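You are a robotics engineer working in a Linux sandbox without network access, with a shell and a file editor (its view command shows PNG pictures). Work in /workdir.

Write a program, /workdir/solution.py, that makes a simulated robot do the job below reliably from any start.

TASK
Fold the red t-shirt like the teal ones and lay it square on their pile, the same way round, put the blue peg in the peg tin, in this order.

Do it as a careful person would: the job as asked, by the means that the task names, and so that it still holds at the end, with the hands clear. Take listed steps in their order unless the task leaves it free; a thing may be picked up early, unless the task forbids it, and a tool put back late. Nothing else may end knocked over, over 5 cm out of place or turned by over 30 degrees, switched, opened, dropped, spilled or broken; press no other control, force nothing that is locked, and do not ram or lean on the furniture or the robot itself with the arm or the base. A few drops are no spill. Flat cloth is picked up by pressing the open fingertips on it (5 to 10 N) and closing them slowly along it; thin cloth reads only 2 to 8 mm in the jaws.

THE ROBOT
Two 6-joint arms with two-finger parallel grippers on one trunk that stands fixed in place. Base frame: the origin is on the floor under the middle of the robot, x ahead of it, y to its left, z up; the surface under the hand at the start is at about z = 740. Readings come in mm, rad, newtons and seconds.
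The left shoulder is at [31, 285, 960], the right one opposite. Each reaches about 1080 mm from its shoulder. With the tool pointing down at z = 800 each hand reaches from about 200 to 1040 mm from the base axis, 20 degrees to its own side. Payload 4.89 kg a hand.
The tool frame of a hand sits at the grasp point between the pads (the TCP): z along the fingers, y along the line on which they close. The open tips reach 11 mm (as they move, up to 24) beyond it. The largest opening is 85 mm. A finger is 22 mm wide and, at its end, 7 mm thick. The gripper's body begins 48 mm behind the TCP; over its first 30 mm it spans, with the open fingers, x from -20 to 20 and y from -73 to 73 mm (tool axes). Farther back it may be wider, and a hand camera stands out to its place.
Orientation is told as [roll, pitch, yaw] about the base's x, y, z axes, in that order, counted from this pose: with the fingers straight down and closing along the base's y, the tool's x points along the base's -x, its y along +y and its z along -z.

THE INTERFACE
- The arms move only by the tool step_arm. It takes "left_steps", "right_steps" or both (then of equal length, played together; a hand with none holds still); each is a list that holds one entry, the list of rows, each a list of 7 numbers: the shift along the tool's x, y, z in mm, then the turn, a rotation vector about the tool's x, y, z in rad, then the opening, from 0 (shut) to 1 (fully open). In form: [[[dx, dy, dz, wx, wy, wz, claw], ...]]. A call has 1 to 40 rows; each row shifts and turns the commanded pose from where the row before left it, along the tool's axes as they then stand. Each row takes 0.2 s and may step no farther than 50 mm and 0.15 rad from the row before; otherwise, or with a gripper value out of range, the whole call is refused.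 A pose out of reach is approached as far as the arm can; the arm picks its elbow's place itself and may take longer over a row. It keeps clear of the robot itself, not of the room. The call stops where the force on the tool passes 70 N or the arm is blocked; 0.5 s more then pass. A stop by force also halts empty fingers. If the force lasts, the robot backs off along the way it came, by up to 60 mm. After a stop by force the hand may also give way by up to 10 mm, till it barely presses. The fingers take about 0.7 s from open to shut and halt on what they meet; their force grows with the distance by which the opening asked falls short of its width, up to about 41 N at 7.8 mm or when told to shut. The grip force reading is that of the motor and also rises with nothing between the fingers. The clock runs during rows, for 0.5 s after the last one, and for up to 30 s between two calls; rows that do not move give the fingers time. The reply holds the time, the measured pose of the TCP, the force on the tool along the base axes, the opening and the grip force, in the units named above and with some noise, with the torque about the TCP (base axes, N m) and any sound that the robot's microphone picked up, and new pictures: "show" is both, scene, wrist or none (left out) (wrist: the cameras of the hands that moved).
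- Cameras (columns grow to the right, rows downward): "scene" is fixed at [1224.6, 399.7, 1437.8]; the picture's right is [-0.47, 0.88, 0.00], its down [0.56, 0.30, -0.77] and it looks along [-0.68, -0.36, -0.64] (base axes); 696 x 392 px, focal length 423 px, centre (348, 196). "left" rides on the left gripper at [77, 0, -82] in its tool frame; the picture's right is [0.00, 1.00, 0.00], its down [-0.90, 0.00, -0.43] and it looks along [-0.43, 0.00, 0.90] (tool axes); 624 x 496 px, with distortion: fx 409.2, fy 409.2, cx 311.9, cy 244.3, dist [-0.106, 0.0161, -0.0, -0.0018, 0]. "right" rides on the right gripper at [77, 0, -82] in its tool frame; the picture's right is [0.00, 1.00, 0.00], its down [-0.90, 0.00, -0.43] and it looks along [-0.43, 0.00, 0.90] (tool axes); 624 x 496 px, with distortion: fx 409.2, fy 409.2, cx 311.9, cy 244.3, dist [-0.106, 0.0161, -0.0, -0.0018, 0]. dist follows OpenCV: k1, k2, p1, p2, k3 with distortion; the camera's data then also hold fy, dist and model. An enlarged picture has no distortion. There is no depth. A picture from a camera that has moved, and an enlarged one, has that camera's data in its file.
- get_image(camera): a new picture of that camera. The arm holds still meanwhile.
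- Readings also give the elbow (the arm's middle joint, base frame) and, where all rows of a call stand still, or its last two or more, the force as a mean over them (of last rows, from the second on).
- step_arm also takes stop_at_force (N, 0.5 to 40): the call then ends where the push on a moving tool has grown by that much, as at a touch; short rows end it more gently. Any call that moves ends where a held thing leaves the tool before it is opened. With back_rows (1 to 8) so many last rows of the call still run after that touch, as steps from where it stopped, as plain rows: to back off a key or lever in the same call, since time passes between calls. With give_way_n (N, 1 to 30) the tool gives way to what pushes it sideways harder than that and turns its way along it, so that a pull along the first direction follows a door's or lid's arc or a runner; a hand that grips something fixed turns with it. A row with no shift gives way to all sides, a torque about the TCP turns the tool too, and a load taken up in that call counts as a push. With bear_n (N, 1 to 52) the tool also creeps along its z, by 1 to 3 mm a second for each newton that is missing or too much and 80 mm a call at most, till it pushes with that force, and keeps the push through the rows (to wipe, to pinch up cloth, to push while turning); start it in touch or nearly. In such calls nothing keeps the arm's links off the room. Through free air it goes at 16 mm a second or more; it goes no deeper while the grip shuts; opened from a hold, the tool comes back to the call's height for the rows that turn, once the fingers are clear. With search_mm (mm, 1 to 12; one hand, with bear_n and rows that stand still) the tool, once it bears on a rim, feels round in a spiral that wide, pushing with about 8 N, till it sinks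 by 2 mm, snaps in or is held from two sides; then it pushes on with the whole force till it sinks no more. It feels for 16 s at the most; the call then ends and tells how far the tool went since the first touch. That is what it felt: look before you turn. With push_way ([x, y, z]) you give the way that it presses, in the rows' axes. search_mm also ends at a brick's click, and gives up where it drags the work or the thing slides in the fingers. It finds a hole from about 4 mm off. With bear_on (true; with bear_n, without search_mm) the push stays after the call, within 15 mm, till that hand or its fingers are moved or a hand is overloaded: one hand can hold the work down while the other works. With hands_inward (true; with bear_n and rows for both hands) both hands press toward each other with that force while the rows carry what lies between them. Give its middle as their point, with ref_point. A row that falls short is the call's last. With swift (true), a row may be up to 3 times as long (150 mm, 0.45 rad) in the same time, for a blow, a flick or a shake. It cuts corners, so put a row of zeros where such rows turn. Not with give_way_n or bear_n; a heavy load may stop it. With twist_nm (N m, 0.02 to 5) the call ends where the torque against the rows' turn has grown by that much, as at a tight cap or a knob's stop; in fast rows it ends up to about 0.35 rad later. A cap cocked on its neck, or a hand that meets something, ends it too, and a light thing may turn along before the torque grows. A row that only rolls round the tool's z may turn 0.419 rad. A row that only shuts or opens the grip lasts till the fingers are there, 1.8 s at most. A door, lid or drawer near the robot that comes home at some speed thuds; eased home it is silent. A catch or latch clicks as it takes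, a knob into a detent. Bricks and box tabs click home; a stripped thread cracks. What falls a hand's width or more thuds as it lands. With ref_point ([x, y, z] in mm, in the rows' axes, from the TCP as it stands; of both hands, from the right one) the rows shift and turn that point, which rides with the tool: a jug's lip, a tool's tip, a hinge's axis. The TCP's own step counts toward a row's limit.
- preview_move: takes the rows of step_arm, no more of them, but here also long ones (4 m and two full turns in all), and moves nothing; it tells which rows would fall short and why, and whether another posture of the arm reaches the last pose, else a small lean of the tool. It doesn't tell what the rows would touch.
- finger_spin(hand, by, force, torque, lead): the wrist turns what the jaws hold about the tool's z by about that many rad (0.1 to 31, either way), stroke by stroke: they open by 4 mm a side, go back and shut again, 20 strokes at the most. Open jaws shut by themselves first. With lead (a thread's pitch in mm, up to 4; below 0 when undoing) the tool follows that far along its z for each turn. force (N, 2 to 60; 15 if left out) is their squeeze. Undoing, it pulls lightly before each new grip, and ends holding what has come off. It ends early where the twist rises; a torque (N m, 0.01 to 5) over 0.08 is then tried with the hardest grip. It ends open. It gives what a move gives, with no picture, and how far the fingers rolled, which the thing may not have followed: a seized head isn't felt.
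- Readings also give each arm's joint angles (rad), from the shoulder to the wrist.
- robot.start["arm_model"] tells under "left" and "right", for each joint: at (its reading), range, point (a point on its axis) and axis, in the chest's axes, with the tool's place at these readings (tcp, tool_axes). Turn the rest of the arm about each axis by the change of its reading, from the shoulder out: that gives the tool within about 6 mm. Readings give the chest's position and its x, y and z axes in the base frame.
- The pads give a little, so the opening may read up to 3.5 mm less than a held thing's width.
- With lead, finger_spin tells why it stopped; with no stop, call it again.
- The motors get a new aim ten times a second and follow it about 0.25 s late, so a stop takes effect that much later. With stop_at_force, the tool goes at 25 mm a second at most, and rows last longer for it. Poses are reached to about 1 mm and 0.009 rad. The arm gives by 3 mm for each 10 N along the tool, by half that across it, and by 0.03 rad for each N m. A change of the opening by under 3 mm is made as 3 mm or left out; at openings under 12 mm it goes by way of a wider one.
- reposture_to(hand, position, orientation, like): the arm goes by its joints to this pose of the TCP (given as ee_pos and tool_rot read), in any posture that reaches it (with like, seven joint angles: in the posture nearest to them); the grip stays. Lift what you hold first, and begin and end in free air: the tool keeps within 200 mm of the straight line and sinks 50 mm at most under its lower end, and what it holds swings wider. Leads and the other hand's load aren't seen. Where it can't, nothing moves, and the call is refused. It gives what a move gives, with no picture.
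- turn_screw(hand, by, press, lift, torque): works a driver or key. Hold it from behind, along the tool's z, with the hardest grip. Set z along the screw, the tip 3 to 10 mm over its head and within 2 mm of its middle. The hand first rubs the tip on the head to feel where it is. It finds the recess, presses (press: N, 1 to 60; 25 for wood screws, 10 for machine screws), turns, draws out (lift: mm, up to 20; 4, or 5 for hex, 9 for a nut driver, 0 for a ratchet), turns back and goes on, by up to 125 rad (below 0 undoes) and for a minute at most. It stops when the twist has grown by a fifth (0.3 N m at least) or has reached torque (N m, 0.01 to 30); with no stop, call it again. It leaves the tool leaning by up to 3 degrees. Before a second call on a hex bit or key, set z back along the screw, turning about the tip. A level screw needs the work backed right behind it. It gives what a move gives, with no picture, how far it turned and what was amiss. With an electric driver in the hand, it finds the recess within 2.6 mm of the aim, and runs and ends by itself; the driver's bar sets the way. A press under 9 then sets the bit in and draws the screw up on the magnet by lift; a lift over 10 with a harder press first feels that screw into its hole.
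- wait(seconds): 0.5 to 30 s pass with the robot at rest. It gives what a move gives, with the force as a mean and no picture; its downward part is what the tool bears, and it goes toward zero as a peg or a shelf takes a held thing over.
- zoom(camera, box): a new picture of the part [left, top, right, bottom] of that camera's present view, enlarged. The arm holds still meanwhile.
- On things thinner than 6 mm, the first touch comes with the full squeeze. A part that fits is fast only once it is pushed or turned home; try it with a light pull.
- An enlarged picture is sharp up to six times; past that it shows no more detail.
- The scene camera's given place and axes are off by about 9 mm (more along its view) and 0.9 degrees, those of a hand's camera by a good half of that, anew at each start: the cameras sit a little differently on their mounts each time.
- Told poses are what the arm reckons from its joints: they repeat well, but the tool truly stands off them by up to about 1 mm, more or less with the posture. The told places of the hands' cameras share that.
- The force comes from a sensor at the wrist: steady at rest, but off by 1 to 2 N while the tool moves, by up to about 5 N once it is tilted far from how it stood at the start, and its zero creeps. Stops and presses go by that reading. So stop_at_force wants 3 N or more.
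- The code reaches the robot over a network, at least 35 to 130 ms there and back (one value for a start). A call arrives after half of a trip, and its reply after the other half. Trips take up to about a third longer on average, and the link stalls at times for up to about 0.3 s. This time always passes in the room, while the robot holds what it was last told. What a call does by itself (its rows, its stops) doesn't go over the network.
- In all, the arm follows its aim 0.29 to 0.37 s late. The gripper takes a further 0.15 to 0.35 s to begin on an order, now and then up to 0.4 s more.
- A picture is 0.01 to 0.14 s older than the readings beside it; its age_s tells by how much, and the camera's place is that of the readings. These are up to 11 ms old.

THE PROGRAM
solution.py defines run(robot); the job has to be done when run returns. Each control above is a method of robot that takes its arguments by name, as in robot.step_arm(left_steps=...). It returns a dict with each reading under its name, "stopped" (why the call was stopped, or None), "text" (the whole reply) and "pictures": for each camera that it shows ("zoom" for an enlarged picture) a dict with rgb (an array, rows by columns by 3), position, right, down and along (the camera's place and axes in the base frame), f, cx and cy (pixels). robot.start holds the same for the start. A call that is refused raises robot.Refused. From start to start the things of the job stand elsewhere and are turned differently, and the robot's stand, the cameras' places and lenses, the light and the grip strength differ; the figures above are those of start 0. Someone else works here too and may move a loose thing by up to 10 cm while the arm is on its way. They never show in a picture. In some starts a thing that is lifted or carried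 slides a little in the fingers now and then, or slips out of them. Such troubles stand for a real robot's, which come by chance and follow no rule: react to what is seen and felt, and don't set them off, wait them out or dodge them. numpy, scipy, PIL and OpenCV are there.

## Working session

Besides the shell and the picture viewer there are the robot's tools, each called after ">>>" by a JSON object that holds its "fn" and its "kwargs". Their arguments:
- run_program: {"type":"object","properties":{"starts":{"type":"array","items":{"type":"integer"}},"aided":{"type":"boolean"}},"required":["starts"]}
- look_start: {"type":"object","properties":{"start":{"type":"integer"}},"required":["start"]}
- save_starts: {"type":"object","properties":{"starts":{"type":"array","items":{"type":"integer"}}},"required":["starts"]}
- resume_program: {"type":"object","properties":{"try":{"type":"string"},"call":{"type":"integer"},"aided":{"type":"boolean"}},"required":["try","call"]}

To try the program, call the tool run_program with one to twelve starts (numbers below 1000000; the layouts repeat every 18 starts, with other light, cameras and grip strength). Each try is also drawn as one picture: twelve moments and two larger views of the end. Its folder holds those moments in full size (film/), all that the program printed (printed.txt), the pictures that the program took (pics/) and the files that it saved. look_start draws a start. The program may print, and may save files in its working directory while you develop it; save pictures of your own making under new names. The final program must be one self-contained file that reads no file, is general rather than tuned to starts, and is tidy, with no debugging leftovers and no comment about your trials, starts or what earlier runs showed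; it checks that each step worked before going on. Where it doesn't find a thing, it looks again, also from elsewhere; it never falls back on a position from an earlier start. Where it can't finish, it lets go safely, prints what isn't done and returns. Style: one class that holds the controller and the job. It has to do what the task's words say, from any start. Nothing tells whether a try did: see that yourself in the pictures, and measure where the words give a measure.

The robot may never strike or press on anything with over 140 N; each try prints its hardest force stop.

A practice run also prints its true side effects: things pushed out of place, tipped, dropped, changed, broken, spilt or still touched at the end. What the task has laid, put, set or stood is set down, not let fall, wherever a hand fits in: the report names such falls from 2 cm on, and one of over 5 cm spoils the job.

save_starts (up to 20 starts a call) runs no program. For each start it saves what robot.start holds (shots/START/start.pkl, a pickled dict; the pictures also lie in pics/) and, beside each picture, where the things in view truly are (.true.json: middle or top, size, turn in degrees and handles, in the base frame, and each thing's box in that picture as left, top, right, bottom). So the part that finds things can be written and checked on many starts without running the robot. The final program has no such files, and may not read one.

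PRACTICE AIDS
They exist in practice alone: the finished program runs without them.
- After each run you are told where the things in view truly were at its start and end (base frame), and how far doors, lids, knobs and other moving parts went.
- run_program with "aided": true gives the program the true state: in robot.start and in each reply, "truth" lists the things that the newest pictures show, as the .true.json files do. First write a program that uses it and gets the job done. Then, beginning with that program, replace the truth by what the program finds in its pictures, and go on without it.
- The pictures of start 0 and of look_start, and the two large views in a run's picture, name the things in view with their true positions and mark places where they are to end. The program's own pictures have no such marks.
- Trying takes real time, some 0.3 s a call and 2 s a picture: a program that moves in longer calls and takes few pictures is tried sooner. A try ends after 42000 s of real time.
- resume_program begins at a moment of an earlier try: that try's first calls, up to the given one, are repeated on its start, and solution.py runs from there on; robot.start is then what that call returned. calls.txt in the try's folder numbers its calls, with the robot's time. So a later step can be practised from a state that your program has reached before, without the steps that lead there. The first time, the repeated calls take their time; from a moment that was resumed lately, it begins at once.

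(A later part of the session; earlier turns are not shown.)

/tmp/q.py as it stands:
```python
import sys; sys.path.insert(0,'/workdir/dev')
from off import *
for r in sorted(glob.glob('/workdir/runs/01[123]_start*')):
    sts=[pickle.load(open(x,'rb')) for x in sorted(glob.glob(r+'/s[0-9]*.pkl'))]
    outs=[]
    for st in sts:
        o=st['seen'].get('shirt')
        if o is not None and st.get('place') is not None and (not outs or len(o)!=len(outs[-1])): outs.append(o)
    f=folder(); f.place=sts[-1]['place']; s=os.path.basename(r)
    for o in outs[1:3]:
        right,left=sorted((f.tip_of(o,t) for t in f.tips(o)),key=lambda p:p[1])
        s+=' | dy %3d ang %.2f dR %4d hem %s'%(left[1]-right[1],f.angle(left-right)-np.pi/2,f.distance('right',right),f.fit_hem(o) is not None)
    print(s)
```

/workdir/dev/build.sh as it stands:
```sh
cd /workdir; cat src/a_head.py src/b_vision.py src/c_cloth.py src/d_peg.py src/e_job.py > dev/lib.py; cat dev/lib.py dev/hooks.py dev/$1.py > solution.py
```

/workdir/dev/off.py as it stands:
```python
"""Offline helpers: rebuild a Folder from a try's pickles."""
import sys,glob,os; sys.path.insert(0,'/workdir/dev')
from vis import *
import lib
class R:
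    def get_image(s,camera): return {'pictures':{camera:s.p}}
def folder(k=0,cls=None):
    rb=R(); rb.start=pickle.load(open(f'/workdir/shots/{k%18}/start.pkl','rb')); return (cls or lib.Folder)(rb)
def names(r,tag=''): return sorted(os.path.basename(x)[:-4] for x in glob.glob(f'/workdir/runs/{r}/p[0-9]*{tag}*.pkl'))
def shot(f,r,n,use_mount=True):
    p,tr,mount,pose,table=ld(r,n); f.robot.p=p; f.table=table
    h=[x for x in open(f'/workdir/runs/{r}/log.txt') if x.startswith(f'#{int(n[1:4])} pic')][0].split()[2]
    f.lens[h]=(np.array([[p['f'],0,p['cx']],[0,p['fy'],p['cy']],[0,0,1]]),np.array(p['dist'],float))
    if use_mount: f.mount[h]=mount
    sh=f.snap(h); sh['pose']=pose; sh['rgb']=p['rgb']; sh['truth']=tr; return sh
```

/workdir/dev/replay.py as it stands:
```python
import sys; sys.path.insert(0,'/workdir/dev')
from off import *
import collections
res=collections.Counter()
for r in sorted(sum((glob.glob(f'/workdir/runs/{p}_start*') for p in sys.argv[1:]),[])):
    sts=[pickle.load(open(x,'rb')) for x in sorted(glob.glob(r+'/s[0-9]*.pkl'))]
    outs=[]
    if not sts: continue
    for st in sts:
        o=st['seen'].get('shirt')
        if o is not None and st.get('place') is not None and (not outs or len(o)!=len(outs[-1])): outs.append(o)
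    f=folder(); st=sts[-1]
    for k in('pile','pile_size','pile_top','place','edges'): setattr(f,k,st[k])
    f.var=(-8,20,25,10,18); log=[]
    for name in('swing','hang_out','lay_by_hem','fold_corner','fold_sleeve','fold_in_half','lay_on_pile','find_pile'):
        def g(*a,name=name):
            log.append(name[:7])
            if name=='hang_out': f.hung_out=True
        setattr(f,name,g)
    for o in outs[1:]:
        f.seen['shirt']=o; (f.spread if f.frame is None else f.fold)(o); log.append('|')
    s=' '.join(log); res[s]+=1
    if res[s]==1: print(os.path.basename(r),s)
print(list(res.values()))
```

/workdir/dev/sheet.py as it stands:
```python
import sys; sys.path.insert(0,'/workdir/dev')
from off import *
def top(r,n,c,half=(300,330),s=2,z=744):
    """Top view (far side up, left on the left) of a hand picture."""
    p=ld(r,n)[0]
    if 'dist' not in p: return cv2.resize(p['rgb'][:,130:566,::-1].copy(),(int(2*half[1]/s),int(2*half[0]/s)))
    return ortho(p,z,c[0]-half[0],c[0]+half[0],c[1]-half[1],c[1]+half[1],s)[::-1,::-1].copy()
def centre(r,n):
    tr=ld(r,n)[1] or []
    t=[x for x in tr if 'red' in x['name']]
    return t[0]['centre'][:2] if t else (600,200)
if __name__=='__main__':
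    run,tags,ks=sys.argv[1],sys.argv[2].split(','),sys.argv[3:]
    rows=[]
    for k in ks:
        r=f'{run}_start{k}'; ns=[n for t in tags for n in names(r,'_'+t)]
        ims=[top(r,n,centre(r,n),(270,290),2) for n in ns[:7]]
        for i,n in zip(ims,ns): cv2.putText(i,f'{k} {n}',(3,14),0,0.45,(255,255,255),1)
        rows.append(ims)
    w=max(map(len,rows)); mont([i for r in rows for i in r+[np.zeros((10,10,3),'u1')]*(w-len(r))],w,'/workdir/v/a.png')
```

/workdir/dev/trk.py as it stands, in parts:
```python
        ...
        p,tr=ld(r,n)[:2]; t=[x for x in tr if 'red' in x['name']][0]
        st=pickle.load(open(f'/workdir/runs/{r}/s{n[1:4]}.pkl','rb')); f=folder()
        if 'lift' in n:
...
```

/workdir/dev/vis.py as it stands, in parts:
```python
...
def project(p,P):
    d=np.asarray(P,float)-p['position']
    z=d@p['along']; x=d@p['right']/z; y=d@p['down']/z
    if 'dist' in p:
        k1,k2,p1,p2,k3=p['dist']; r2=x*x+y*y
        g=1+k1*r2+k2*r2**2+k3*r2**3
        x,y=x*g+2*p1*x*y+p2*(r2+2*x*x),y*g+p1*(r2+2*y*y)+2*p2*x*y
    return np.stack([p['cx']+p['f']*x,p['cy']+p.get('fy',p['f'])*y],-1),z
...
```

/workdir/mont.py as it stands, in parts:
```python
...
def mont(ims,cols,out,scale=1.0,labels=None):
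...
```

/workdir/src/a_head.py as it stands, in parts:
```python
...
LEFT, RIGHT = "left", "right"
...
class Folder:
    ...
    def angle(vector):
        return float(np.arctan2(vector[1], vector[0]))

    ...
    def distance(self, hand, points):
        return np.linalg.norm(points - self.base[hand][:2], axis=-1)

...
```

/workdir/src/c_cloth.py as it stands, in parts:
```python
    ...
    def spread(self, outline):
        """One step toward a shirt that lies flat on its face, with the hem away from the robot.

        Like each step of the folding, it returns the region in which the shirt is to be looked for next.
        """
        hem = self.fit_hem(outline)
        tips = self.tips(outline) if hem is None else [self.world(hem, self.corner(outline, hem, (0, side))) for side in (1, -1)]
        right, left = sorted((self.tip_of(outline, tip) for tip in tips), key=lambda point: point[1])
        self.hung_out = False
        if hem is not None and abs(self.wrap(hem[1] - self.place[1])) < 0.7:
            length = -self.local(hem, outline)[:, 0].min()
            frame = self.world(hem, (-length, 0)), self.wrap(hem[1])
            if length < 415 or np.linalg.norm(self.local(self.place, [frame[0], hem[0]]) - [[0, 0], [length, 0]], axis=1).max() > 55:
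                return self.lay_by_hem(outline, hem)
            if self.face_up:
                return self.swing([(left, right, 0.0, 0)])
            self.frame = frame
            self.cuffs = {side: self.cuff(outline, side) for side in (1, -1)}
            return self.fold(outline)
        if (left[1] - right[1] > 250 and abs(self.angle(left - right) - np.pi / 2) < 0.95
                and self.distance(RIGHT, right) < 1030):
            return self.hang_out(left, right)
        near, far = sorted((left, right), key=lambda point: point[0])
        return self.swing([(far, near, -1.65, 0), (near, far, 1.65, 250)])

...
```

```bash
cd /workdir && sed -i 's/^    outs=\[\]/    outs=[]\n    if not sts: continue/' /tmp/q.py && python3 /tmp/q.py | cut -c5-; python3 dev/sheet.py 013 heap,mid,C,flat 55 65; 
```

```text
start19 | dy 122 ang -0.97 dR  811 hem False | dy 183 ang -1.13 dR  468 hem False
start21 | dy  56 ang -1.31 dR 1077 hem False | dy 380 ang -0.01 dR  909 hem False
start22 | dy 150 ang -0.80 dR  932 hem False | dy 382 ang -0.32 dR  696 hem False
start24 | dy 153 ang -0.78 dR 1002 hem False | dy 401 ang -0.10 dR  784 hem False
start31 | dy 177 ang -0.60 dR  905 hem False | dy 382 ang -0.40 dR  683 hem False
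start32 | dy  42 ang -1.38 dR  923 hem False | dy 383 ang -0.03 dR  768 hem False
start33 | dy 159 ang -0.75 dR 1043 hem False | dy 388 ang -0.32 dR  814 hem False
start34 | dy 149 ang -0.81 dR 1094 hem False | dy 403 ang -0.18 dR  906 hem False
start35 | dy 172 ang -0.64 dR 1003 hem False | dy 400 ang -0.30 dR  828 hem False
start37 | dy 122 ang -0.97 dR  811 hem False | dy 183 ang -1.14 dR  461 hem False
start38 | dy 115 ang -1.01 dR 1093 hem False | dy 381 ang -0.28 dR  845 hem False
start39 | dy  55 ang -1.31 dR 1077 hem False | dy 382 ang -0.01 dR  914 hem False
start42 | dy 153 ang -0.78 dR 1002 hem False | dy 401 ang -0.09 dR  787 hem False
start43 | dy 147 ang -0.82 dR  898 hem False | dy 372 ang -0.40 dR  661 hem False
start44 | dy 136 ang -0.89 dR  901 hem False | dy 371 ang -0.42 dR  661 hem False
start47 | dy 122 ang -0.97 dR 1073 hem False | dy 386 ang -0.33 dR  867 hem False
start48 | dy 146 ang -0.83 dR  990 hem False | dy 374 ang -0.38 dR  729 hem False
start49 | dy 179 ang -0.59 dR  904 hem False | dy 381 ang -0.43 dR  676 hem False
start51 | dy 160 ang -0.74 dR 1042 hem False | dy 388 ang -0.31 dR  814 hem False
start52 | dy 149 ang -0.81 dR 1095 hem False | dy 405 ang -0.21 dR  900 hem False
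start53 | dy 171 ang -0.65 dR 1003 hem False | dy 394 ang -0.35 dR  822 hem False
start55 | dy 122 ang -0.97 dR  810 hem False | dy 189 ang -1.12 dR  469 hem False
start56 | dy 117 ang -1.00 dR 1089 hem False | dy 379 ang -0.30 dR  841 hem False
start57 | dy  57 ang -1.30 dR 1078 hem False | dy 380 ang 0.01 dR  915 hem False
start59 | dy  66 ang -1.26 dR 1025 hem False | dy 314 ang -0.69 dR  670 hem False
start60 | dy 153 ang -0.77 dR 1003 hem False | dy 393 ang -0.07 dR  793 hem False
start61 | dy 149 ang -0.82 dR  895 hem False | dy 377 ang -0.40 dR  656 hem False
start62 | dy 136 ang -0.88 dR  903 hem False | dy 375 ang -0.40 dR  672 hem False
start65 | dy 122 ang -0.97 dR 1072 hem False | dy 390 ang -0.31 dR  869 hem False
start67 | dy 178 ang -0.61 dR  903 hem False | dy 373 ang -0.47 dR  672 hem False
start69 | dy 160 ang -0.74 dR 1041 hem False | dy 398 ang -0.33 dR  813 hem False
start70 | dy 148 ang -0.82 dR 1094 hem False | dy 405 ang -0.21 dR  907 hem False
start71 | dy 172 ang -0.64 dR 1003 hem False | dy 397 ang -0.35 dR  823 hem False
```

View /workdir/v/a.png

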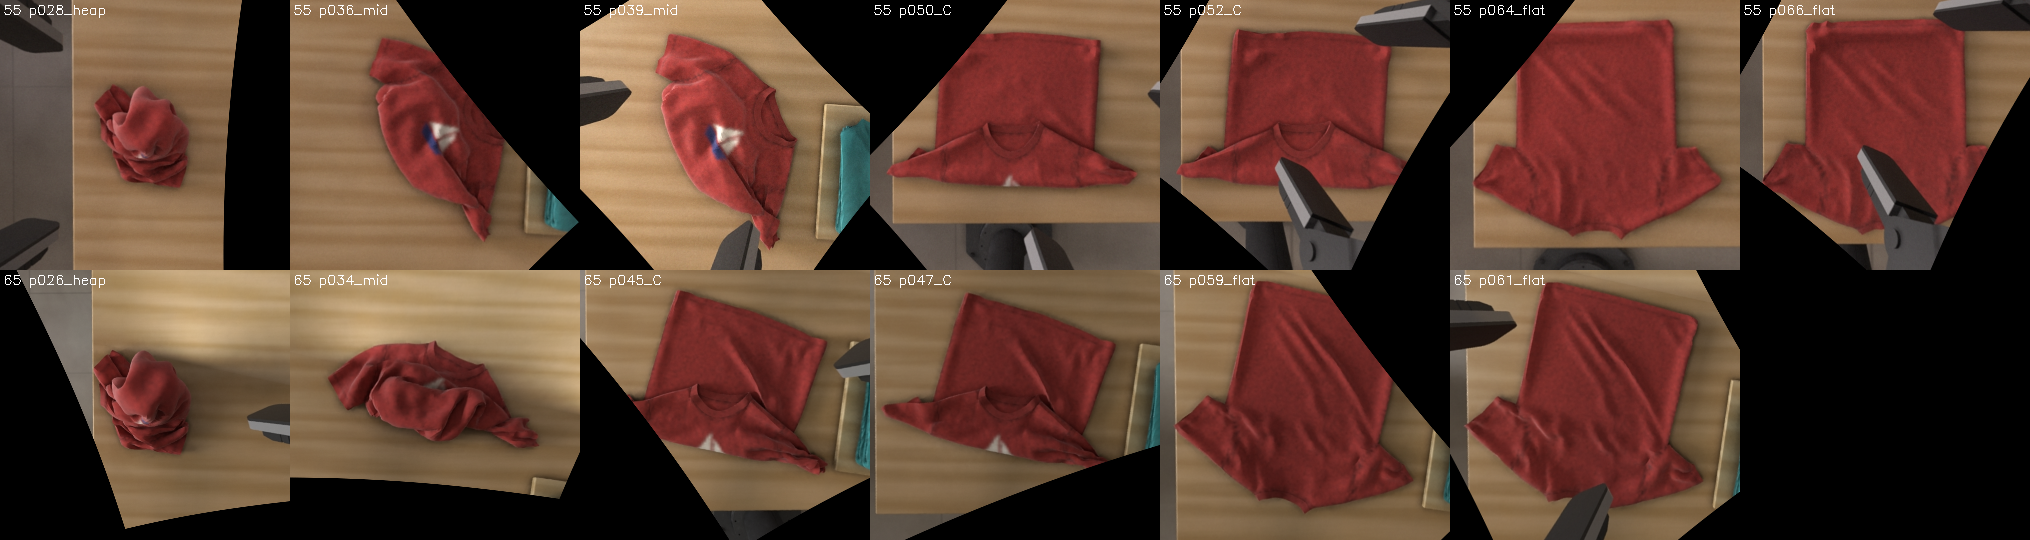

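```bash
cd /workdir && python3 - <<'E'
s=open('src/c_cloth.py').read()
s=s.replace('''        if (left[1] - right[1] > 250 and abs(self.angle(left - right) - np.pi / 2) < 0.95
                and self.distance(RIGHT, right) < 1030):
''','''        if np.linalg.norm(left - right) > 290 and left[1] - right[1] > 130 and self.distance(RIGHT, right) < 1030:
''')
open('src/c_cloth.py','w').write(s)
E
sh dev/build.sh t7 && python3 dev/replay.py 012 013 && python3 dev/fake.py 1 6 | cut -c1-200
```

```text
012_start37 swing | hang_ou | lay_by_ | fold_co fold_co | fold_sl fold_sl | fold_in | find_pi lay_on_ |
012_start38 swing | hang_ou | lay_by_ | fold_co fold_co | fold_sl fold_sl | fold_in |
012_start44 swing | hang_ou | lay_by_ | fold_co fold_co | fold_co fold_co | fold_sl fold_sl | fold_in | find_pi lay_on_ |
012_start51 swing | hang_ou | lay_by_ | fold_co fold_co | fold_co fold_co | fold_sl fold_sl | fold_in |
[19, 3, 1, 1]
ok
1 t 174 place [  25 -255] 0.0 {('swing', 'l'): [800.0, 0.69, 2.62, 855.01], ('lay-on-pile', 'l'): [812.97, 1.23, 1.6, 526.27]}
    swing hang_o lay_by fold_c fold_c fold_s fold_s fold_i lay_on lay_on stow_p [445 -47]
ok
6 t 150 place [  95 -230] -0.25 {}
    swing hang_o lay_by fold_c fold_c fold_s fold_s fold_i lay_on lay_on stow_p [364 429]
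```

>>> {"fn": "run_program", "kwargs": {"starts": [78,72,76,81,82,84,86,73,74,77,85,88], "aided": true}}

```text
start 78: the program ran to its end; ended at 235 s after 149 calls; force stops 0; side effects: none; picture: runs/015_start78/film.png
truly, at the start (base frame, mm): red t-shirt middle [651.0, 518.0, 778.0], its own corners (two of the hem, then the upper outer ends) [[669.0, 446.0, 741.0], [639.0, 514.0, 741.0], [731.0, 591.0, 741.0], [580.0, 450.0, 741.0]], the middle of its top edge [642.0, 597.0, 747.0], 18% lying open; blue peg middle [451.0, -310.0, 748.0], turned 177.0 degrees; linen tin top [543.0, -167.0, 754.0], turned -92.0 degrees; peg tin middle [543.0, -167.0, 764.0], turned -92.0 degrees; folded teal t-shirt middle [470.0, 27.0, 781.0], turned -90.0 degrees; linen board middle [467.0, -43.0, 745.0], turned -92.0 degrees; folded teal t-shirt middle [468.0, 18.0, 760.0], turned -93.0 degrees
truly, at the end (base frame, mm): red t-shirt middle [460.0, 28.0, 804.0], its own corners (two of the hem, then the upper outer ends) [[572.0, 33.0, 803.0], [578.0, 9.0, 810.0], [485.0, 81.0, 800.0], [490.0, -23.0, 805.0]], the middle of its top edge [562.0, 32.0, 807.0], 26% lying open; blue peg middle [539.0, -161.0, 762.0], turned 88.0 degrees; linen tin top [543.0, -167.0, 754.0], turned -92.0 degrees; peg tin middle [543.0, -167.0, 764.0], turned -92.0 degrees; linen board middle [467.0, -43.0, 745.0], turned -92.0 degrees; folded teal t-shirt middle [470.0, 27.0, 781.0], turned -90.0 degrees; folded teal t-shirt middle [468.0, 18.0, 760.0], turned -93.0 degrees
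ok

start 72: the program ran to its end; ended at 243 s after 145 calls; force stops 0; side effects: none; picture: runs/015_start72/film.png
truly, at the start (base frame, mm): red t-shirt middle [842.0, 307.0, 778.0], its own corners (two of the hem, then the upper outer ends) [[819.0, 238.0, 741.0], [829.0, 311.0, 741.0], [948.0, 328.0, 741.0], [746.0, 287.0, 741.0]], the middle of its top edge [876.0, 380.0, 747.0], 19% lying open; blue peg middle [483.0, -414.0, 758.0], turned 110.0 degrees; linen tin top [617.0, -414.0, 754.0], turned 100.0 degrees; folded teal t-shirt middle [533.0, -210.0, 781.0], turned -83.0 degrees; folded teal t-shirt middle [535.0, -214.0, 760.0], turned -86.0 degrees; linen board middle [539.0, -280.0, 745.0], turned -84.0 degrees; peg tin middle [617.0, -414.0, 764.0], turned 100.0 degrees
truly, at the end (base frame, mm): red t-shirt middle [527.0, -212.0, 807.0], its own corners (two of the hem, then the upper outer ends) [[637.0, -195.0, 800.0], [640.0, -223.0, 802.0], [553.0, -159.0, 803.0], [568.0, -267.0, 809.0]], the middle of its top edge [623.0, -185.0, 802.0], 24% lying open; blue peg middle [617.0, -414.0, 762.0], turned 100.0 degrees; linen tin top [617.0, -414.0, 754.0], turned 100.0 degrees; peg tin middle [617.0, -414.0, 764.0], turned 100.0 degrees; linen board middle [539.0, -280.0, 745.0], turned -84.0 degrees; folded teal t-shirt middle [533.0, -210.0, 781.0], turned -83.0 degrees; folded teal t-shirt middle [535.0, -214.0, 760.0], turned -86.0 degrees
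ok

start 76: the program ran to its end; ended at 236 s after 145 calls; force stops 0; side effects: none; picture: runs/015_start76/film.png
truly, at the start (base frame, mm): red t-shirt middle [716.0, 388.0, 778.0], its own corners (two of the hem, then the upper outer ends) [[732.0, 316.0, 741.0], [703.0, 384.0, 741.0], [798.0, 459.0, 741.0], [644.0, 322.0, 741.0]], the middle of its top edge [710.0, 467.0, 747.0], 18% lying open; blue peg middle [452.0, -405.0, 748.0], turned -141.0 degrees; linen tin top [344.0, -330.0, 754.0], turned 32.0 degrees; folded teal t-shirt middle [452.0, -105.0, 781.0], turned -86.0 degrees; folded teal t-shirt middle [454.0, -112.0, 760.0], turned -89.0 degrees; linen board middle [454.0, -175.0, 745.0], turned -88.0 degrees; peg tin middle [344.0, -330.0, 764.0], turned 32.0 degrees
truly, at the end (base frame, mm): red t-shirt middle [447.0, -108.0, 805.0], its own corners (two of the hem, then the upper outer ends) [[552.0, -84.0, 804.0], [559.0, -121.0, 803.0], [480.0, -53.0, 803.0], [498.0, -151.0, 810.0]], the middle of its top edge [548.0, -108.0, 813.0], 26% lying open; blue peg middle [347.0, -328.0, 762.0], turned -148.0 degrees; linen tin top [344.0, -330.0, 754.0], turned 32.0 degrees; peg tin middle [344.0, -330.0, 764.0], turned 32.0 degrees; linen board middle [454.0, -175.0, 745.0], turned -88.0 degrees; folded teal t-shirt middle [452.0, -105.0, 781.0], turned -86.0 degrees; folded teal t-shirt middle [454.0, -112.0, 760.0], turned -89.0 degrees
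ok

start 81: the program ran to its end; ended at 231 s after 150 calls; force stops 0; side effects: none; picture: runs/015_start81/film.png
truly, at the start (base frame, mm): red t-shirt middle [776.0, 338.0, 778.0], its own corners (two of the hem, then the upper outer ends) [[755.0, 268.0, 741.0], [763.0, 342.0, 741.0], [881.0, 362.0, 741.0], [681.0, 316.0, 741.0]], the middle of its top edge [808.0, 412.0, 747.0], 19% lying open; blue peg middle [406.0, -308.0, 758.0], turned 151.0 degrees; linen tin top [571.0, -403.0, 754.0], turned 179.0 degrees; folded teal t-shirt middle [522.0, -155.0, 781.0], turned -92.0 degrees; folded teal t-shirt middle [520.0, -166.0, 760.0], turned -95.0 degrees; linen board middle [517.0, -225.0, 745.0], turned -93.0 degrees; peg tin middle [571.0, -403.0, 764.0], turned 179.0 degrees
truly, at the end (base frame, mm): red t-shirt middle [506.0, -154.0, 804.0], its own corners (two of the hem, then the upper outer ends) [[608.0, -130.0, 808.0], [617.0, -172.0, 808.0], [541.0, -117.0, 803.0], [524.0, -217.0, 807.0]], the middle of its top edge [610.0, -162.0, 813.0], 26% lying open; blue peg middle [570.0, -404.0, 762.0], turned -1.0 degrees; linen tin top [571.0, -403.0, 754.0], turned 179.0 degrees; peg tin middle [571.0, -403.0, 764.0], turned 179.0 degrees; linen board middle [517.0, -225.0, 745.0], turned -93.0 degrees; folded teal t-shirt middle [522.0, -155.0, 781.0], turned -92.0 degrees; folded teal t-shirt middle [520.0, -166.0, 760.0], turned -95.0 degrees
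ok

start 82: the program ran to its end; ended at 229 s after 145 calls; force stops 0; side effects: none; picture: runs/015_start82/film.png
truly, at the start (base frame, mm): red t-shirt middle [779.0, 367.0, 778.0], its own corners (two of the hem, then the upper outer ends) [[787.0, 295.0, 741.0], [766.0, 366.0, 741.0], [868.0, 429.0, 741.0], [700.0, 311.0, 741.0]], the middle of its top edge [782.0, 448.0, 747.0], 18% lying open; blue peg middle [460.0, -380.0, 748.0], turned 177.0 degrees; linen tin top [608.0, -333.0, 754.0], turned -98.0 degrees; folded teal t-shirt middle [557.0, -132.0, 781.0], turned -97.0 degrees; folded teal t-shirt middle [554.0, -146.0, 760.0], turned -99.0 degrees; linen board middle [546.0, -201.0, 745.0], turned -98.0 degrees; peg tin middle [608.0, -333.0, 764.0], turned -98.0 degrees
truly, at the end (base frame, mm): red t-shirt middle [551.0, -133.0, 803.0], its own corners (two of the hem, then the upper outer ends) [[661.0, -117.0, 801.0], [661.0, -163.0, 805.0], [600.0, -101.0, 809.0], [583.0, -168.0, 804.0]], the middle of its top edge [646.0, -157.0, 811.0], 28% lying open; blue peg middle [609.0, -331.0, 762.0], turned -97.0 degrees; linen tin top [608.0, -333.0, 754.0], turned -98.0 degrees; peg tin middle [608.0, -333.0, 764.0], turned -98.0 degrees; linen board middle [546.0, -201.0, 745.0], turned -98.0 degrees; folded teal t-shirt middle [557.0, -132.0, 781.0], turned -97.0 degrees; folded teal t-shirt middle [554.0, -146.0, 760.0], turned -99.0 degrees
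ok

start 84: the program ran to its end; ended at 236 s after 145 calls; force stops 0; side effects: none; picture: runs/015_start84/film.png
truly, at the start (base frame, mm): red t-shirt middle [752.0, 435.0, 778.0], its own corners (two of the hem, then the upper outer ends) [[765.0, 362.0, 741.0], [739.0, 432.0, 741.0], [836.0, 503.0, 741.0], [677.0, 372.0, 741.0]], the middle of its top edge [748.0, 514.0, 747.0], 19% lying open; blue peg middle [378.0, -349.0, 758.0], turned 104.0 degrees; linen tin top [534.0, -312.0, 754.0], turned -94.0 degrees; folded teal t-shirt middle [468.0, -115.0, 781.0], turned -92.0 degrees; folded teal t-shirt middle [466.0, -126.0, 760.0], turned -95.0 degrees; linen board middle [462.0, -185.0, 745.0], turned -94.0 degrees; peg tin middle [534.0, -312.0, 764.0], turned -94.0 degrees
truly, at the end (base frame, mm): red t-shirt middle [463.0, -114.0, 804.0], its own corners (two of the hem, then the upper outer ends) [[569.0, -103.0, 801.0], [578.0, -146.0, 800.0], [495.0, -70.0, 801.0], [484.0, -160.0, 808.0]], the middle of its top edge [565.0, -115.0, 804.0], 26% lying open; blue peg middle [534.0, -314.0, 762.0], turned 87.0 degrees; linen tin top [534.0, -312.0, 754.0], turned -94.0 degrees; peg tin middle [534.0, -312.0, 764.0], turned -94.0 degrees; linen board middle [462.0, -185.0, 745.0], turned -94.0 degrees; folded teal t-shirt middle [468.0, -115.0, 781.0], turned -92.0 degrees; folded teal t-shirt middle [466.0, -126.0, 760.0], turned -95.0 degrees
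ok

start 86: the program ran to its end; ended at 226 s after 147 calls; force stops 0; side effects: none; picture: runs/015_start86/film.png
truly, at the start (base frame, mm): red t-shirt middle [766.0, 305.0, 778.0], its own corners (two of the hem, then the upper outer ends) [[739.0, 237.0, 741.0], [753.0, 310.0, 741.0], [873.0, 320.0, 741.0], [669.0, 291.0, 741.0]], the middle of its top edge [804.0, 376.0, 747.0], 19% lying open; blue peg middle [458.0, -348.0, 758.0], turned 86.0 degrees; linen tin top [611.0, -380.0, 754.0], turned -94.0 degrees; folded teal t-shirt middle [546.0, -183.0, 781.0], turned -93.0 degrees; folded teal t-shirt middle [544.0, -194.0, 760.0], turned -95.0 degrees; linen board middle [540.0, -253.0, 745.0], turned -94.0 degrees; peg tin middle [611.0, -380.0, 764.0], turned -94.0 degrees
truly, at the end (base frame, mm): red t-shirt middle [540.0, -180.0, 805.0], its own corners (two of the hem, then the upper outer ends) [[642.0, -135.0, 799.0], [649.0, -199.0, 800.0], [598.0, -156.0, 801.0], [575.0, -226.0, 807.0]], the middle of its top edge [644.0, -180.0, 801.0], 27% lying open; blue peg middle [611.0, -382.0, 762.0], turned 86.0 degrees; linen tin top [611.0, -380.0, 754.0], turned -94.0 degrees; peg tin middle [611.0, -380.0, 764.0], turned -94.0 degrees; linen board middle [540.0, -253.0, 745.0], turned -94.0 degrees; folded teal t-shirt middle [546.0, -183.0, 781.0], turned -93.0 degrees; folded teal t-shirt middle [544.0, -194.0, 760.0], turned -95.0 degrees
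ok

start 73: the program ran to its end; ended at 283 s after 154 calls; force stops 0; side effects: none; picture: runs/015_start73/film.png
truly, at the start (base frame, mm): red t-shirt middle [843.0, 63.0, 778.0], its own corners (two of the hem, then the upper outer ends) [[847.0, -10.0, 741.0], [830.0, 62.0, 741.0], [936.0, 119.0, 741.0], [761.0, 11.0, 741.0]], the middle of its top edge [850.0, 142.0, 747.0], 19% lying open; blue peg middle [524.0, -719.0, 748.0], turned -11.0 degrees; linen tin top [646.0, -687.0, 754.0], turned 40.0 degrees; folded teal t-shirt middle [633.0, -461.0, 781.0], turned -92.0 degrees; folded teal t-shirt middle [631.0, -472.0, 760.0], turned -95.0 degrees; linen board middle [627.0, -531.0, 745.0], turned -94.0 degrees; peg tin middle [646.0, -687.0, 764.0], turned 40.0 degrees
truly, at the end (base frame, mm): red t-shirt middle [626.0, -463.0, 803.0], its own corners (two of the hem, then the upper outer ends) [[729.0, -438.0, 800.0], [724.0, -498.0, 803.0], [682.0, -429.0, 801.0], [660.0, -507.0, 809.0]], the middle of its top edge [734.0, -457.0, 801.0], 27% lying open; blue peg middle [648.0, -688.0, 762.0], turned 41.0 degrees; linen tin top [646.0, -687.0, 754.0], turned 40.0 degrees; peg tin middle [646.0, -687.0, 764.0], turned 40.0 degrees; linen board middle [627.0, -531.0, 745.0], turned -94.0 degrees; folded teal t-shirt middle [631.0, -459.0, 781.0], turned -91.0 degrees; folded teal t-shirt middle [631.0, -472.0, 760.0], turned -95.0 degrees
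ok

start 74: the program ran to its end; ended at 231 s after 143 calls; force stops 0; side effects: none; picture: runs/015_start74/film.png
truly, at the start (base frame, mm): red t-shirt middle [809.0, 513.0, 778.0], its own corners (two of the hem, then the upper outer ends) [[809.0, 439.0, 741.0], [796.0, 512.0, 741.0], [904.0, 565.0, 741.0], [724.0, 464.0, 741.0]], the middle of its top edge [820.0, 592.0, 747.0], 18% lying open; blue peg middle [429.0, -199.0, 758.0], turned -175.0 degrees; linen tin top [543.0, -252.0, 754.0], turned -18.0 degrees; folded teal t-shirt middle [562.0, -36.0, 781.0], turned -95.0 degrees; folded teal t-shirt middle [560.0, -49.0, 760.0], turned -97.0 degrees; linen board middle [554.0, -106.0, 745.0], turned -96.0 degrees; peg tin middle [543.0, -252.0, 764.0], turned -18.0 degrees
truly, at the end (base frame, mm): red t-shirt middle [551.0, -38.0, 804.0], its own corners (two of the hem, then the upper outer ends) [[659.0, -38.0, 804.0], [656.0, -64.0, 804.0], [508.0, -33.0, 796.0], [611.0, -70.0, 805.0]], the middle of its top edge [662.0, -42.0, 808.0], 27% lying open; blue peg middle [540.0, -251.0, 762.0], turned 163.0 degrees; linen tin top [543.0, -252.0, 754.0], turned -18.0 degrees; peg tin middle [543.0, -252.0, 764.0], turned -18.0 degrees; linen board middle [554.0, -106.0, 745.0], turned -96.0 degrees; folded teal t-shirt middle [562.0, -36.0, 781.0], turned -95.0 degrees; folded teal t-shirt middle [560.0, -49.0, 760.0], turned -97.0 degrees
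ok

start 77: the program ran to its end; ended at 230 s after 147 calls; force stops 0; side effects: none; picture: runs/015_start77/film.png
truly, at the start (base frame, mm): red t-shirt middle [706.0, 485.0, 778.0], its own corners (two of the hem, then the upper outer ends) [[688.0, 414.0, 741.0], [693.0, 488.0, 741.0], [810.0, 513.0, 741.0], [612.0, 459.0, 741.0]], the middle of its top edge [735.0, 560.0, 747.0], 18% lying open; blue peg middle [427.0, -268.0, 758.0], turned 51.0 degrees; linen tin top [578.0, -292.0, 754.0], turned -8.0 degrees; peg tin middle [578.0, -292.0, 764.0], turned -8.0 degrees; folded teal t-shirt middle [522.0, -65.0, 781.0], turned -87.0 degrees; linen board middle [522.0, -135.0, 745.0], turned -89.0 degrees; folded teal t-shirt middle [522.0, -72.0, 760.0], turned -90.0 degrees
truly, at the end (base frame, mm): red t-shirt middle [513.0, -67.0, 804.0], its own corners (two of the hem, then the upper outer ends) [[625.0, -41.0, 800.0], [616.0, -71.0, 801.0], [554.0, -17.0, 800.0], [554.0, -129.0, 806.0]], the middle of its top edge [615.0, -68.0, 805.0], 25% lying open; blue peg middle [579.0, -294.0, 762.0], turned -9.0 degrees; linen tin top [578.0, -292.0, 754.0], turned -8.0 degrees; peg tin middle [578.0, -292.0, 764.0], turned -8.0 degrees; linen board middle [522.0, -135.0, 745.0], turned -89.0 degrees; folded teal t-shirt middle [522.0, -65.0, 781.0], turned -87.0 degrees; folded teal t-shirt middle [522.0, -72.0, 760.0], turned -90.0 degrees
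ok

start 85: the program ran to its end; ended at 227 s after 145 calls; force stops 0; side effects: none; picture: runs/015_start85/film.png
truly, at the start (base frame, mm): red t-shirt middle [757.0, 315.0, 778.0], its own corners (two of the hem, then the upper outer ends) [[786.0, 247.0, 741.0], [745.0, 309.0, 741.0], [823.0, 400.0, 741.0], [698.0, 237.0, 741.0]], the middle of its top edge [735.0, 392.0, 747.0], 19% lying open; blue peg middle [424.0, -362.0, 758.0], turned -18.0 degrees; linen tin top [555.0, -368.0, 754.0], turned -84.0 degrees; folded teal t-shirt middle [455.0, -186.0, 781.0], turned -82.0 degrees; peg tin middle [555.0, -368.0, 764.0], turned -84.0 degrees; folded teal t-shirt middle [457.0, -189.0, 760.0], turned -85.0 degrees; linen board middle [462.0, -255.0, 745.0], turned -84.0 degrees
truly, at the end (base frame, mm): red t-shirt middle [449.0, -188.0, 805.0], its own corners (two of the hem, then the upper outer ends) [[551.0, -148.0, 802.0], [561.0, -183.0, 806.0], [491.0, -144.0, 801.0], [491.0, -224.0, 807.0]], the middle of its top edge [547.0, -170.0, 813.0], 24% lying open; blue peg middle [554.0, -366.0, 762.0], turned -84.0 degrees; linen tin top [555.0, -368.0, 754.0], turned -84.0 degrees; peg tin middle [555.0, -368.0, 764.0], turned -84.0 degrees; linen board middle [462.0, -255.0, 745.0], turned -84.0 degrees; folded teal t-shirt middle [455.0, -186.0, 781.0], turned -82.0 degrees; folded teal t-shirt middle [457.0, -189.0, 760.0], turned -85.0 degrees
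ok

start 88: the program ran to its end; ended at 239 s after 145 calls; force stops 0; side effects: none; picture: runs/015_start88/film.png
truly, at the start (base frame, mm): red t-shirt middle [873.0, 469.0, 778.0], its own corners (two of the hem, then the upper outer ends) [[887.0, 398.0, 741.0], [860.0, 467.0, 741.0], [956.0, 539.0, 741.0], [799.0, 406.0, 741.0]], the middle of its top edge [868.0, 549.0, 747.0], 19% lying open; blue peg middle [525.0, -181.0, 758.0], turned 150.0 degrees; linen tin top [704.0, -253.0, 754.0], turned 63.0 degrees; folded teal t-shirt middle [663.0, -13.0, 781.0], turned -94.0 degrees; folded teal t-shirt middle [661.0, -25.0, 760.0], turned -97.0 degrees; linen board middle [655.0, -82.0, 745.0], turned -95.0 degrees; peg tin middle [704.0, -253.0, 764.0], turned 63.0 degrees
truly, at the end (base frame, mm): red t-shirt middle [656.0, -16.0, 803.0], its own corners (two of the hem, then the upper outer ends) [[763.0, 1.0, 801.0], [759.0, -76.0, 800.0], [711.0, -14.0, 797.0], [681.0, -67.0, 808.0]], the middle of its top edge [763.0, -22.0, 801.0], 27% lying open; blue peg middle [706.0, -253.0, 762.0], turned 62.0 degrees; linen tin top [704.0, -253.0, 754.0], turned 63.0 degrees; peg tin middle [704.0, -253.0, 764.0], turned 63.0 degrees; linen board middle [655.0, -82.0, 745.0], turned -95.0 degrees; folded teal t-shirt middle [662.0, -13.0, 781.0], turned -94.0 degrees; folded teal t-shirt middle [661.0, -25.0, 760.0], turned -97.0 degrees
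ok
```

```bash
cd /workdir; for k in 72 74 76 77 78 86 81 73 82 85 84 88; do echo == $k; grep RES runs/015_start$k/log.txt | grep -v "RES pile" | cut -c5-170 | sed 's/, /,/g; s/  */ /g'; done; cat > dev/grid2.py <<'E'
import sys; sys.path.insert(0,'/workdir/dev')
from sheet import *
# pictures of the pile: the hand picture before each scene picture
run,which,cols=sys.argv[1],eval(sys.argv[2]),int(sys.argv[3]); ims=[]
def topp(r,n,pile,half=150,s=0.85,z=812):
    p=ld(r,n)[0]; g=np.arange(half,-half,-s); U,V=np.meshgrid(g,g,indexing='ij'); c,sn=np.cos(pile[1]),np.sin(pile[1])
    uv,d=project(p,np.stack([pile[0][0]+U*c-V*sn,pile[0][1]+U*sn+V*c,np.full(U.shape,z)],-1))
    im=cv2.remap(p['rgb'][:,:,::-1].copy(),uv[...,0].astype('f4'),uv[...,1].astype('f4'),cv2.INTER_LINEAR)
    q=lambda u,v:(int((half-v)/s),int((half-u)/s)); cv2.rectangle(im,q(114,94.5),q(-111,-94.5),(255,255,0),1); return im
if __name__=='__main__':
  for k in sys.argv[4:]:
    r=f'{run}_start{k}'; ns=names(r); sel=[ns[i-1] for i,n in enumerate(ns) if 'dist' not in ld(r,n)[0]]
    for w in which:
        if w>=len(sel): continue
        n=sel[w]; st=pickle.load(open(f'/workdir/runs/{r}/s{n[1:4]}.pkl','rb'))
        i=topp(r,n,st['pile']); cv2.putText(i,f'{k} {n}',(3,14),0,0.45,(255,255,255),1); ims.append(i)
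  mont(ims,cols,'/workdir/v/a.png')
E
python3 dev/grid2.py 015 "[0]" 4 72 74 76 77 78 86 81 73 82 85 84 88
```

```text
== 72
0 (-8,8,0,10,6)
prof [[96,89,77,66,68,67,68,68,65,58],[82,84,83,83,84,81,78,76,75,74]]
gaps 2.3 3.0 100
half [ -0. -89.] [224. 90.]
gaps 8.4 8.4 100
lay-on-pile [-106. -84.] [108. 89.] [[75,75,76,83,87,89,85],[71,73,76,80,82,84,83]]
push [-106. -82.] [109. 83.] [[76,76,76,83,83,81,77],[71,74,76,79,81,80,79]]
half [ 0. -82.] [215. 82.]
gaps 8.0 6.8 100
relay [-105. -83.] [112. 90.] [[74,77,85,89,90,89,83],[73,75,78,81,81,82,79]]
== 74
2 (-8,8,0,10,6)
prof [[100,97,92,84,81,79,78,76,73,70],[87,92,97,98,97,87,84,80,77,75]]
gaps 2.7 2.4 100
half [ 0. -95.] [227. 94.]
gaps 7.1 10.4 122
lay-on-pile [-109. -94.] [110. 96.] [[88,87,90,91,94,96,94],[88,89,91,92,94,92,84]]
push [-110. -94.] [109. 91.] [[87,87,89,90,91,90,89],[88,90,91,93,94,91,84]]
half [ -0. -93.] [219. 92.]
gaps 6.8 10.4 117
relay [-108. -93.] [111. 103.] [[90,87,92,99,102,103,99],[86,91,92,93,93,90,81]]
== 76
4 (-8,20,0,10,10)
prof [[84,94,84,85,85,84,83,84,82,80],[82,84,87,86,85,84,83,82,77,72]]
gaps 2.7 2.7 100
half [ -0. -91.] [221. 93.]
gaps 6.8 7.2 113
lay-on-pile [-109. -91.] [104. 94.] [[83,87,87,88,92,94,91],[81,82,80,85,90,91,87]]
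push [-109. -89.] [104. 91.] [[83,86,87,87,91,90,88],[81,82,80,85,88,89,86]]
half [ -0. -90.] [214. 90.]
gaps 6.5 7.2 108
relay [-106. -95.] [109. 93.] [[82,85,87,90,93,92,88],[83,86,88,91,95,95,91]]
== 77
5 (-8,20,0,10,10)
prof [[82,97,91,82,78,79,80,81,82,81],[81,85,86,86,85,84,84,82,80,76]]
gaps 3.3 2.4 103
half [ 0. -93.] [224. 93.]
gaps 7.2 7.5 112
lay-on-pile [-107. -96.] [110. 89.] [[77,75,77,82,85,88,86],[83,85,88,92,94,96,94]]
push [-108. -95.] [110. 83.] [[77,74,76,80,83,83,83],[84,86,89,93,94,94,93]]
half [ -0. -89.] [217. 89.]
gaps 8.4 8.4 100
relay [-106. -96.] [106. 87.] [[84,83,83,86,87,86,85],[79,85,88,91,94,96,88]]
== 78
6 (-8,8,25,10,14)
prof [[94,100,92,82,80,82,82,81,80,83],[82,84,84,84,86,84,81,78,74,71]]
gaps 2.7 3.6 100
half [ -0. -94.] [227. 95.]
gaps 8.4 7.5 111
lay-on-pile [-112. -89.] [104. 91.] [[80,81,86,90,91,90,77],[80,78,80,83,86,89,87]]
push [-113. -86.] [104. 91.] [[82,82,87,90,91,88,77],[78,77,79,82,84,86,83]]
half [ 0. -88.] [217. 89.]
gaps 8.7 7.2 100
relay [-106. -89.] [109. 92.] [[77,80,86,90,91,91,77],[81,82,84,86,87,89,86]]
== 86
14 (-8,8,25,10,14)
prof [[95,97,91,87,81,77,76,70,71,70],[94,90,81,82,83,81,80,76,72,69]]
gaps 2.9 3.2 100
half [ -0. -97.] [218. 96.]
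gaps 8.3 6.7 117
lay-on-pile [-110. -105.] [112. 101.] [[85,86,88,96,101,101,94],[88,89,89,92,94,101,105]]
push [-111. -96.] [110. 98.] [[85,85,88,95,98,94,91],[89,89,89,93,94,94,96]]
half [ 0. -97.] [220. 98.]
gaps 8.3 7.7 114
relay [-110. -96.] [115. 104.] [[87,89,95,99,102,104,97],[86,85,87,91,92,95,96]]
== 81
9 (-8,20,25,10,18)
prof [[94,94,91,87,83,81,80,80,74,71],[81,83,87,87,88,86,84,81,79,74]]
gaps 3.6 4.1 98
half [ 0. -94.] [233. 93.]
gaps 9.6 7.7 124
lay-on-pile [-120. -88.] [110. 100.] [[83,88,91,97,99,100,72],[88,87,85,85,83,83,78]]
push [-119. -88.] [111. 98.] [[84,88,91,96,98,97,72],[88,86,85,85,83,82,78]]
half [ -0. -90.] [224. 91.]
gaps 7.9 7.7 112
relay [-113. -94.] [102. 91.] [[87,89,90,90,91,91,80],[86,88,90,92,94,94,85]]
== 73
1 (-8,20,25,10,18)
prof [[76,96,93,90,85,82,78,78,78,72],[92,92,89,85,81,81,79,76,71,69]]
gaps 2.4 2.4 100
half [ 0. -95.] [221. 96.]
gaps 6.8 7.5 115
lay-on-pile [-111. -94.] [117. 99.] [[81,84,86,91,93,99,96],[86,87,85,89,93,94,92]]
push [-115. -90.] [117. 96.] [[82,85,87,91,93,96,91],[86,87,84,87,89,89,87]]
half [ 0. -93.] [229. 92.]
gaps 8.2 7.5 111
relay [-109. -99.] [116. 102.] [[88,89,93,98,99,102,90],[82,83,91,93,96,98,99]]
== 82
10 (-8,8,40,10,22)
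prof [[84,105,101,94,90,88,84,82,82,84],[87,90,90,88,87,84,81,77,69,63]]
gaps 2.3 3.5 100
half [ 0. -99.] [226. 98.]
gaps 8.1 6.7 122
lay-on-pile [-112. -89.] [102. 107.] [[90,92,98,104,106,106,79],[89,86,86,87,88,89,83]]
push [-112. -89.] [102. 105.] [[90,93,98,104,105,101,79],[89,86,86,87,89,88,83]]
half [ 0. -97.] [213. 98.]
gaps 8.1 6.7 117
relay [-104. -106.] [115. 99.] [[86,90,93,96,99,96,87],[89,90,98,102,104,106,92]]
== 85
13 (-8,8,40,10,22)
prof [[91,95,87,79,72,72,70,71,72,73],[75,79,78,77,77,78,76,74,71,70]]
gaps 2.4 4.0 100
half [ 0. -91.] [219. 89.]
gaps 7.6 6.4 100
lay-on-pile [-108. -86.] [103. 96.] [[74,83,88,92,93,96,78],[71,73,75,80,81,85,84]]
push [-109. -82.] [103. 91.] [[74,83,87,90,91,89,78],[72,74,75,80,82,81,79]]
half [ -0. -87.] [213. 86.]
gaps 7.6 6.4 100
relay [-106. -94.] [109. 97.] [[72,79,88,92,94,97,78],[77,81,83,86,90,94,89]]
== 84
12 (-8,20,40,20,26)
prof [[87,89,89,86,85,84,83,82,79,74],[82,87,89,88,87,86,84,84,83,83]]
gaps 3.2 3.2 104
half [ 0. -91.] [223. 90.]
gaps 8.0 8.8 114
lay-on-pile [-121. -84.] [104. 101.] [[83,87,94,96,98,101,75],[83,82,84,84,83,81,71]]
push [-121. -84.] [105. 97.] [[84,88,94,95,96,96,75],[84,82,83,84,83,82,72]]
half [ 0. -90.] [222. 91.]
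gaps 7.7 6.5 107
relay [-108. -92.] [111. 94.] [[84,83,89,91,93,94,89],[82,85,88,90,91,92,85]]
== 88
16 (-8,20,40,20,26)
prof [[88,97,92,86,80,77,73,74,77,77],[74,84,88,89,89,89,88,87,85,82]]
gaps 2.3 2.1 105
half [ 0. -93.] [221. 96.]
gaps 7.5 7.3 127
lay-on-pile [-108. -92.] [112. 94.] [[89,89,91,92,92,93,93],[85,88,89,90,92,92,90]]
push [-109. -92.] [111. 93.] [[90,89,91,92,93,92,92],[86,89,90,90,92,90,88]]
half [ -0. -93.] [219. 92.]
gaps 7.3 7.5 118
relay [-107. -104.] [112. 93.] [[90,90,91,93,93,92,89],[84,91,92,94,98,102,104]]
```

View /workdir/v/a.png

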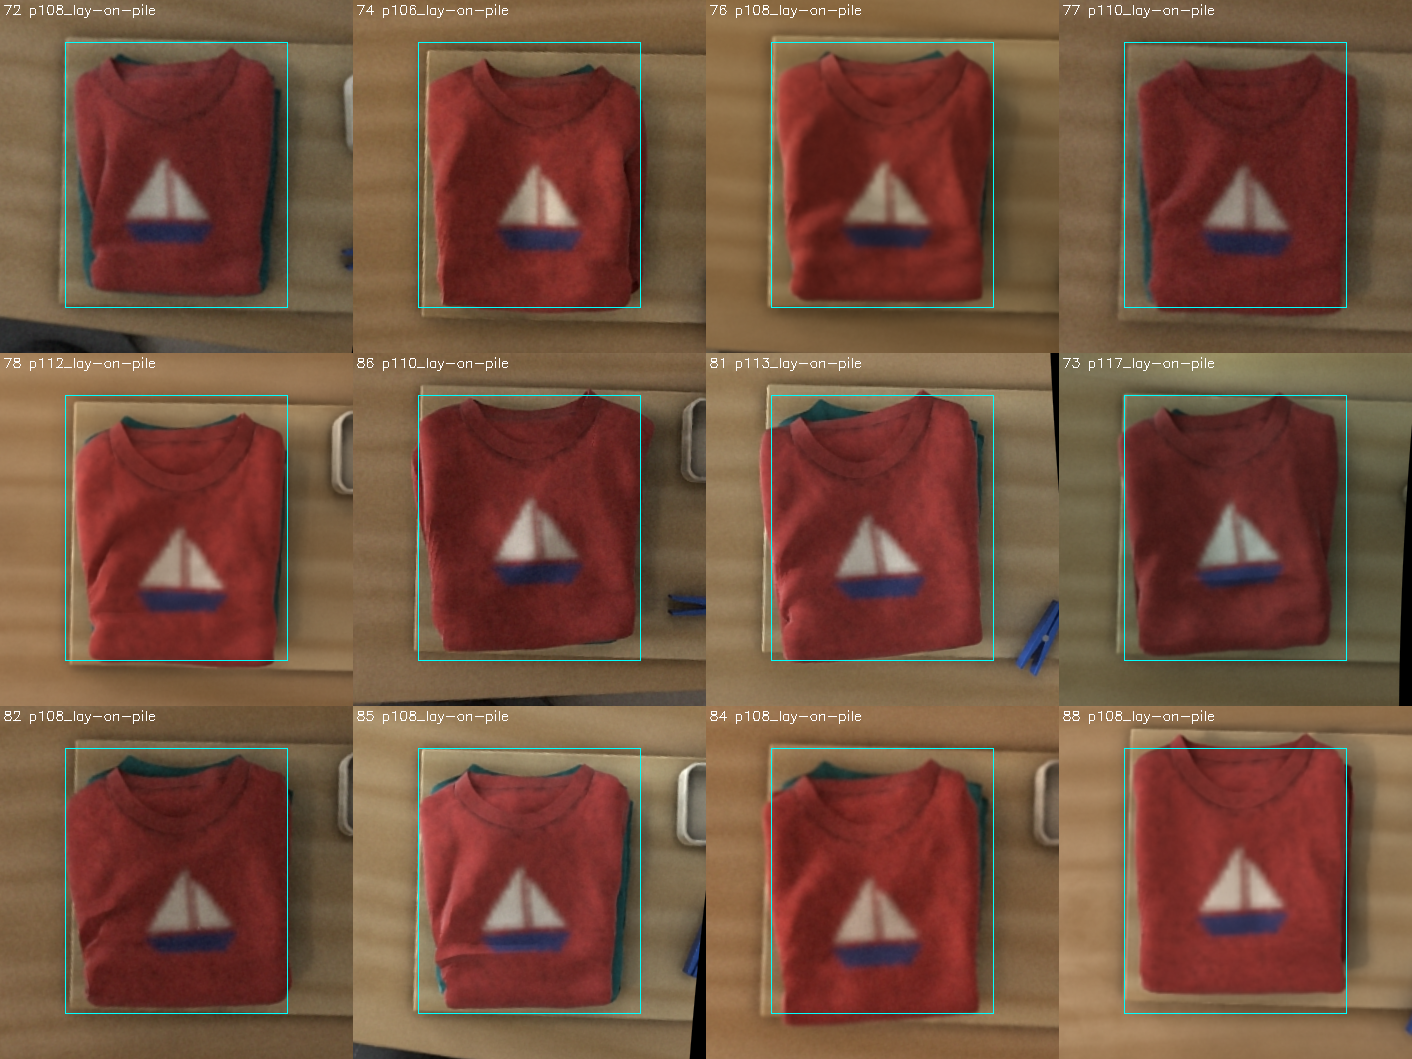

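```bash
cd /workdir && python3 dev/grid2.py 015 "[1,2]" 4 86 73 82 84 88 76; cp v/a.png v/b.png; ls runs/015_start88/film; python3 - <<'E'
import cv2
a=cv2.imread('/workdir/runs/015_start88/film.png'); print(a.shape)
E
```

```text
00_0s.png
01_19s.png
02_35s.png
03_53s.png
04_71s.png
05_88s.png
06_115s.png
07_137s.png
08_163s.png
09_186s.png
10_207s.png
11_239s.png
(1000, 1280, 3)
```

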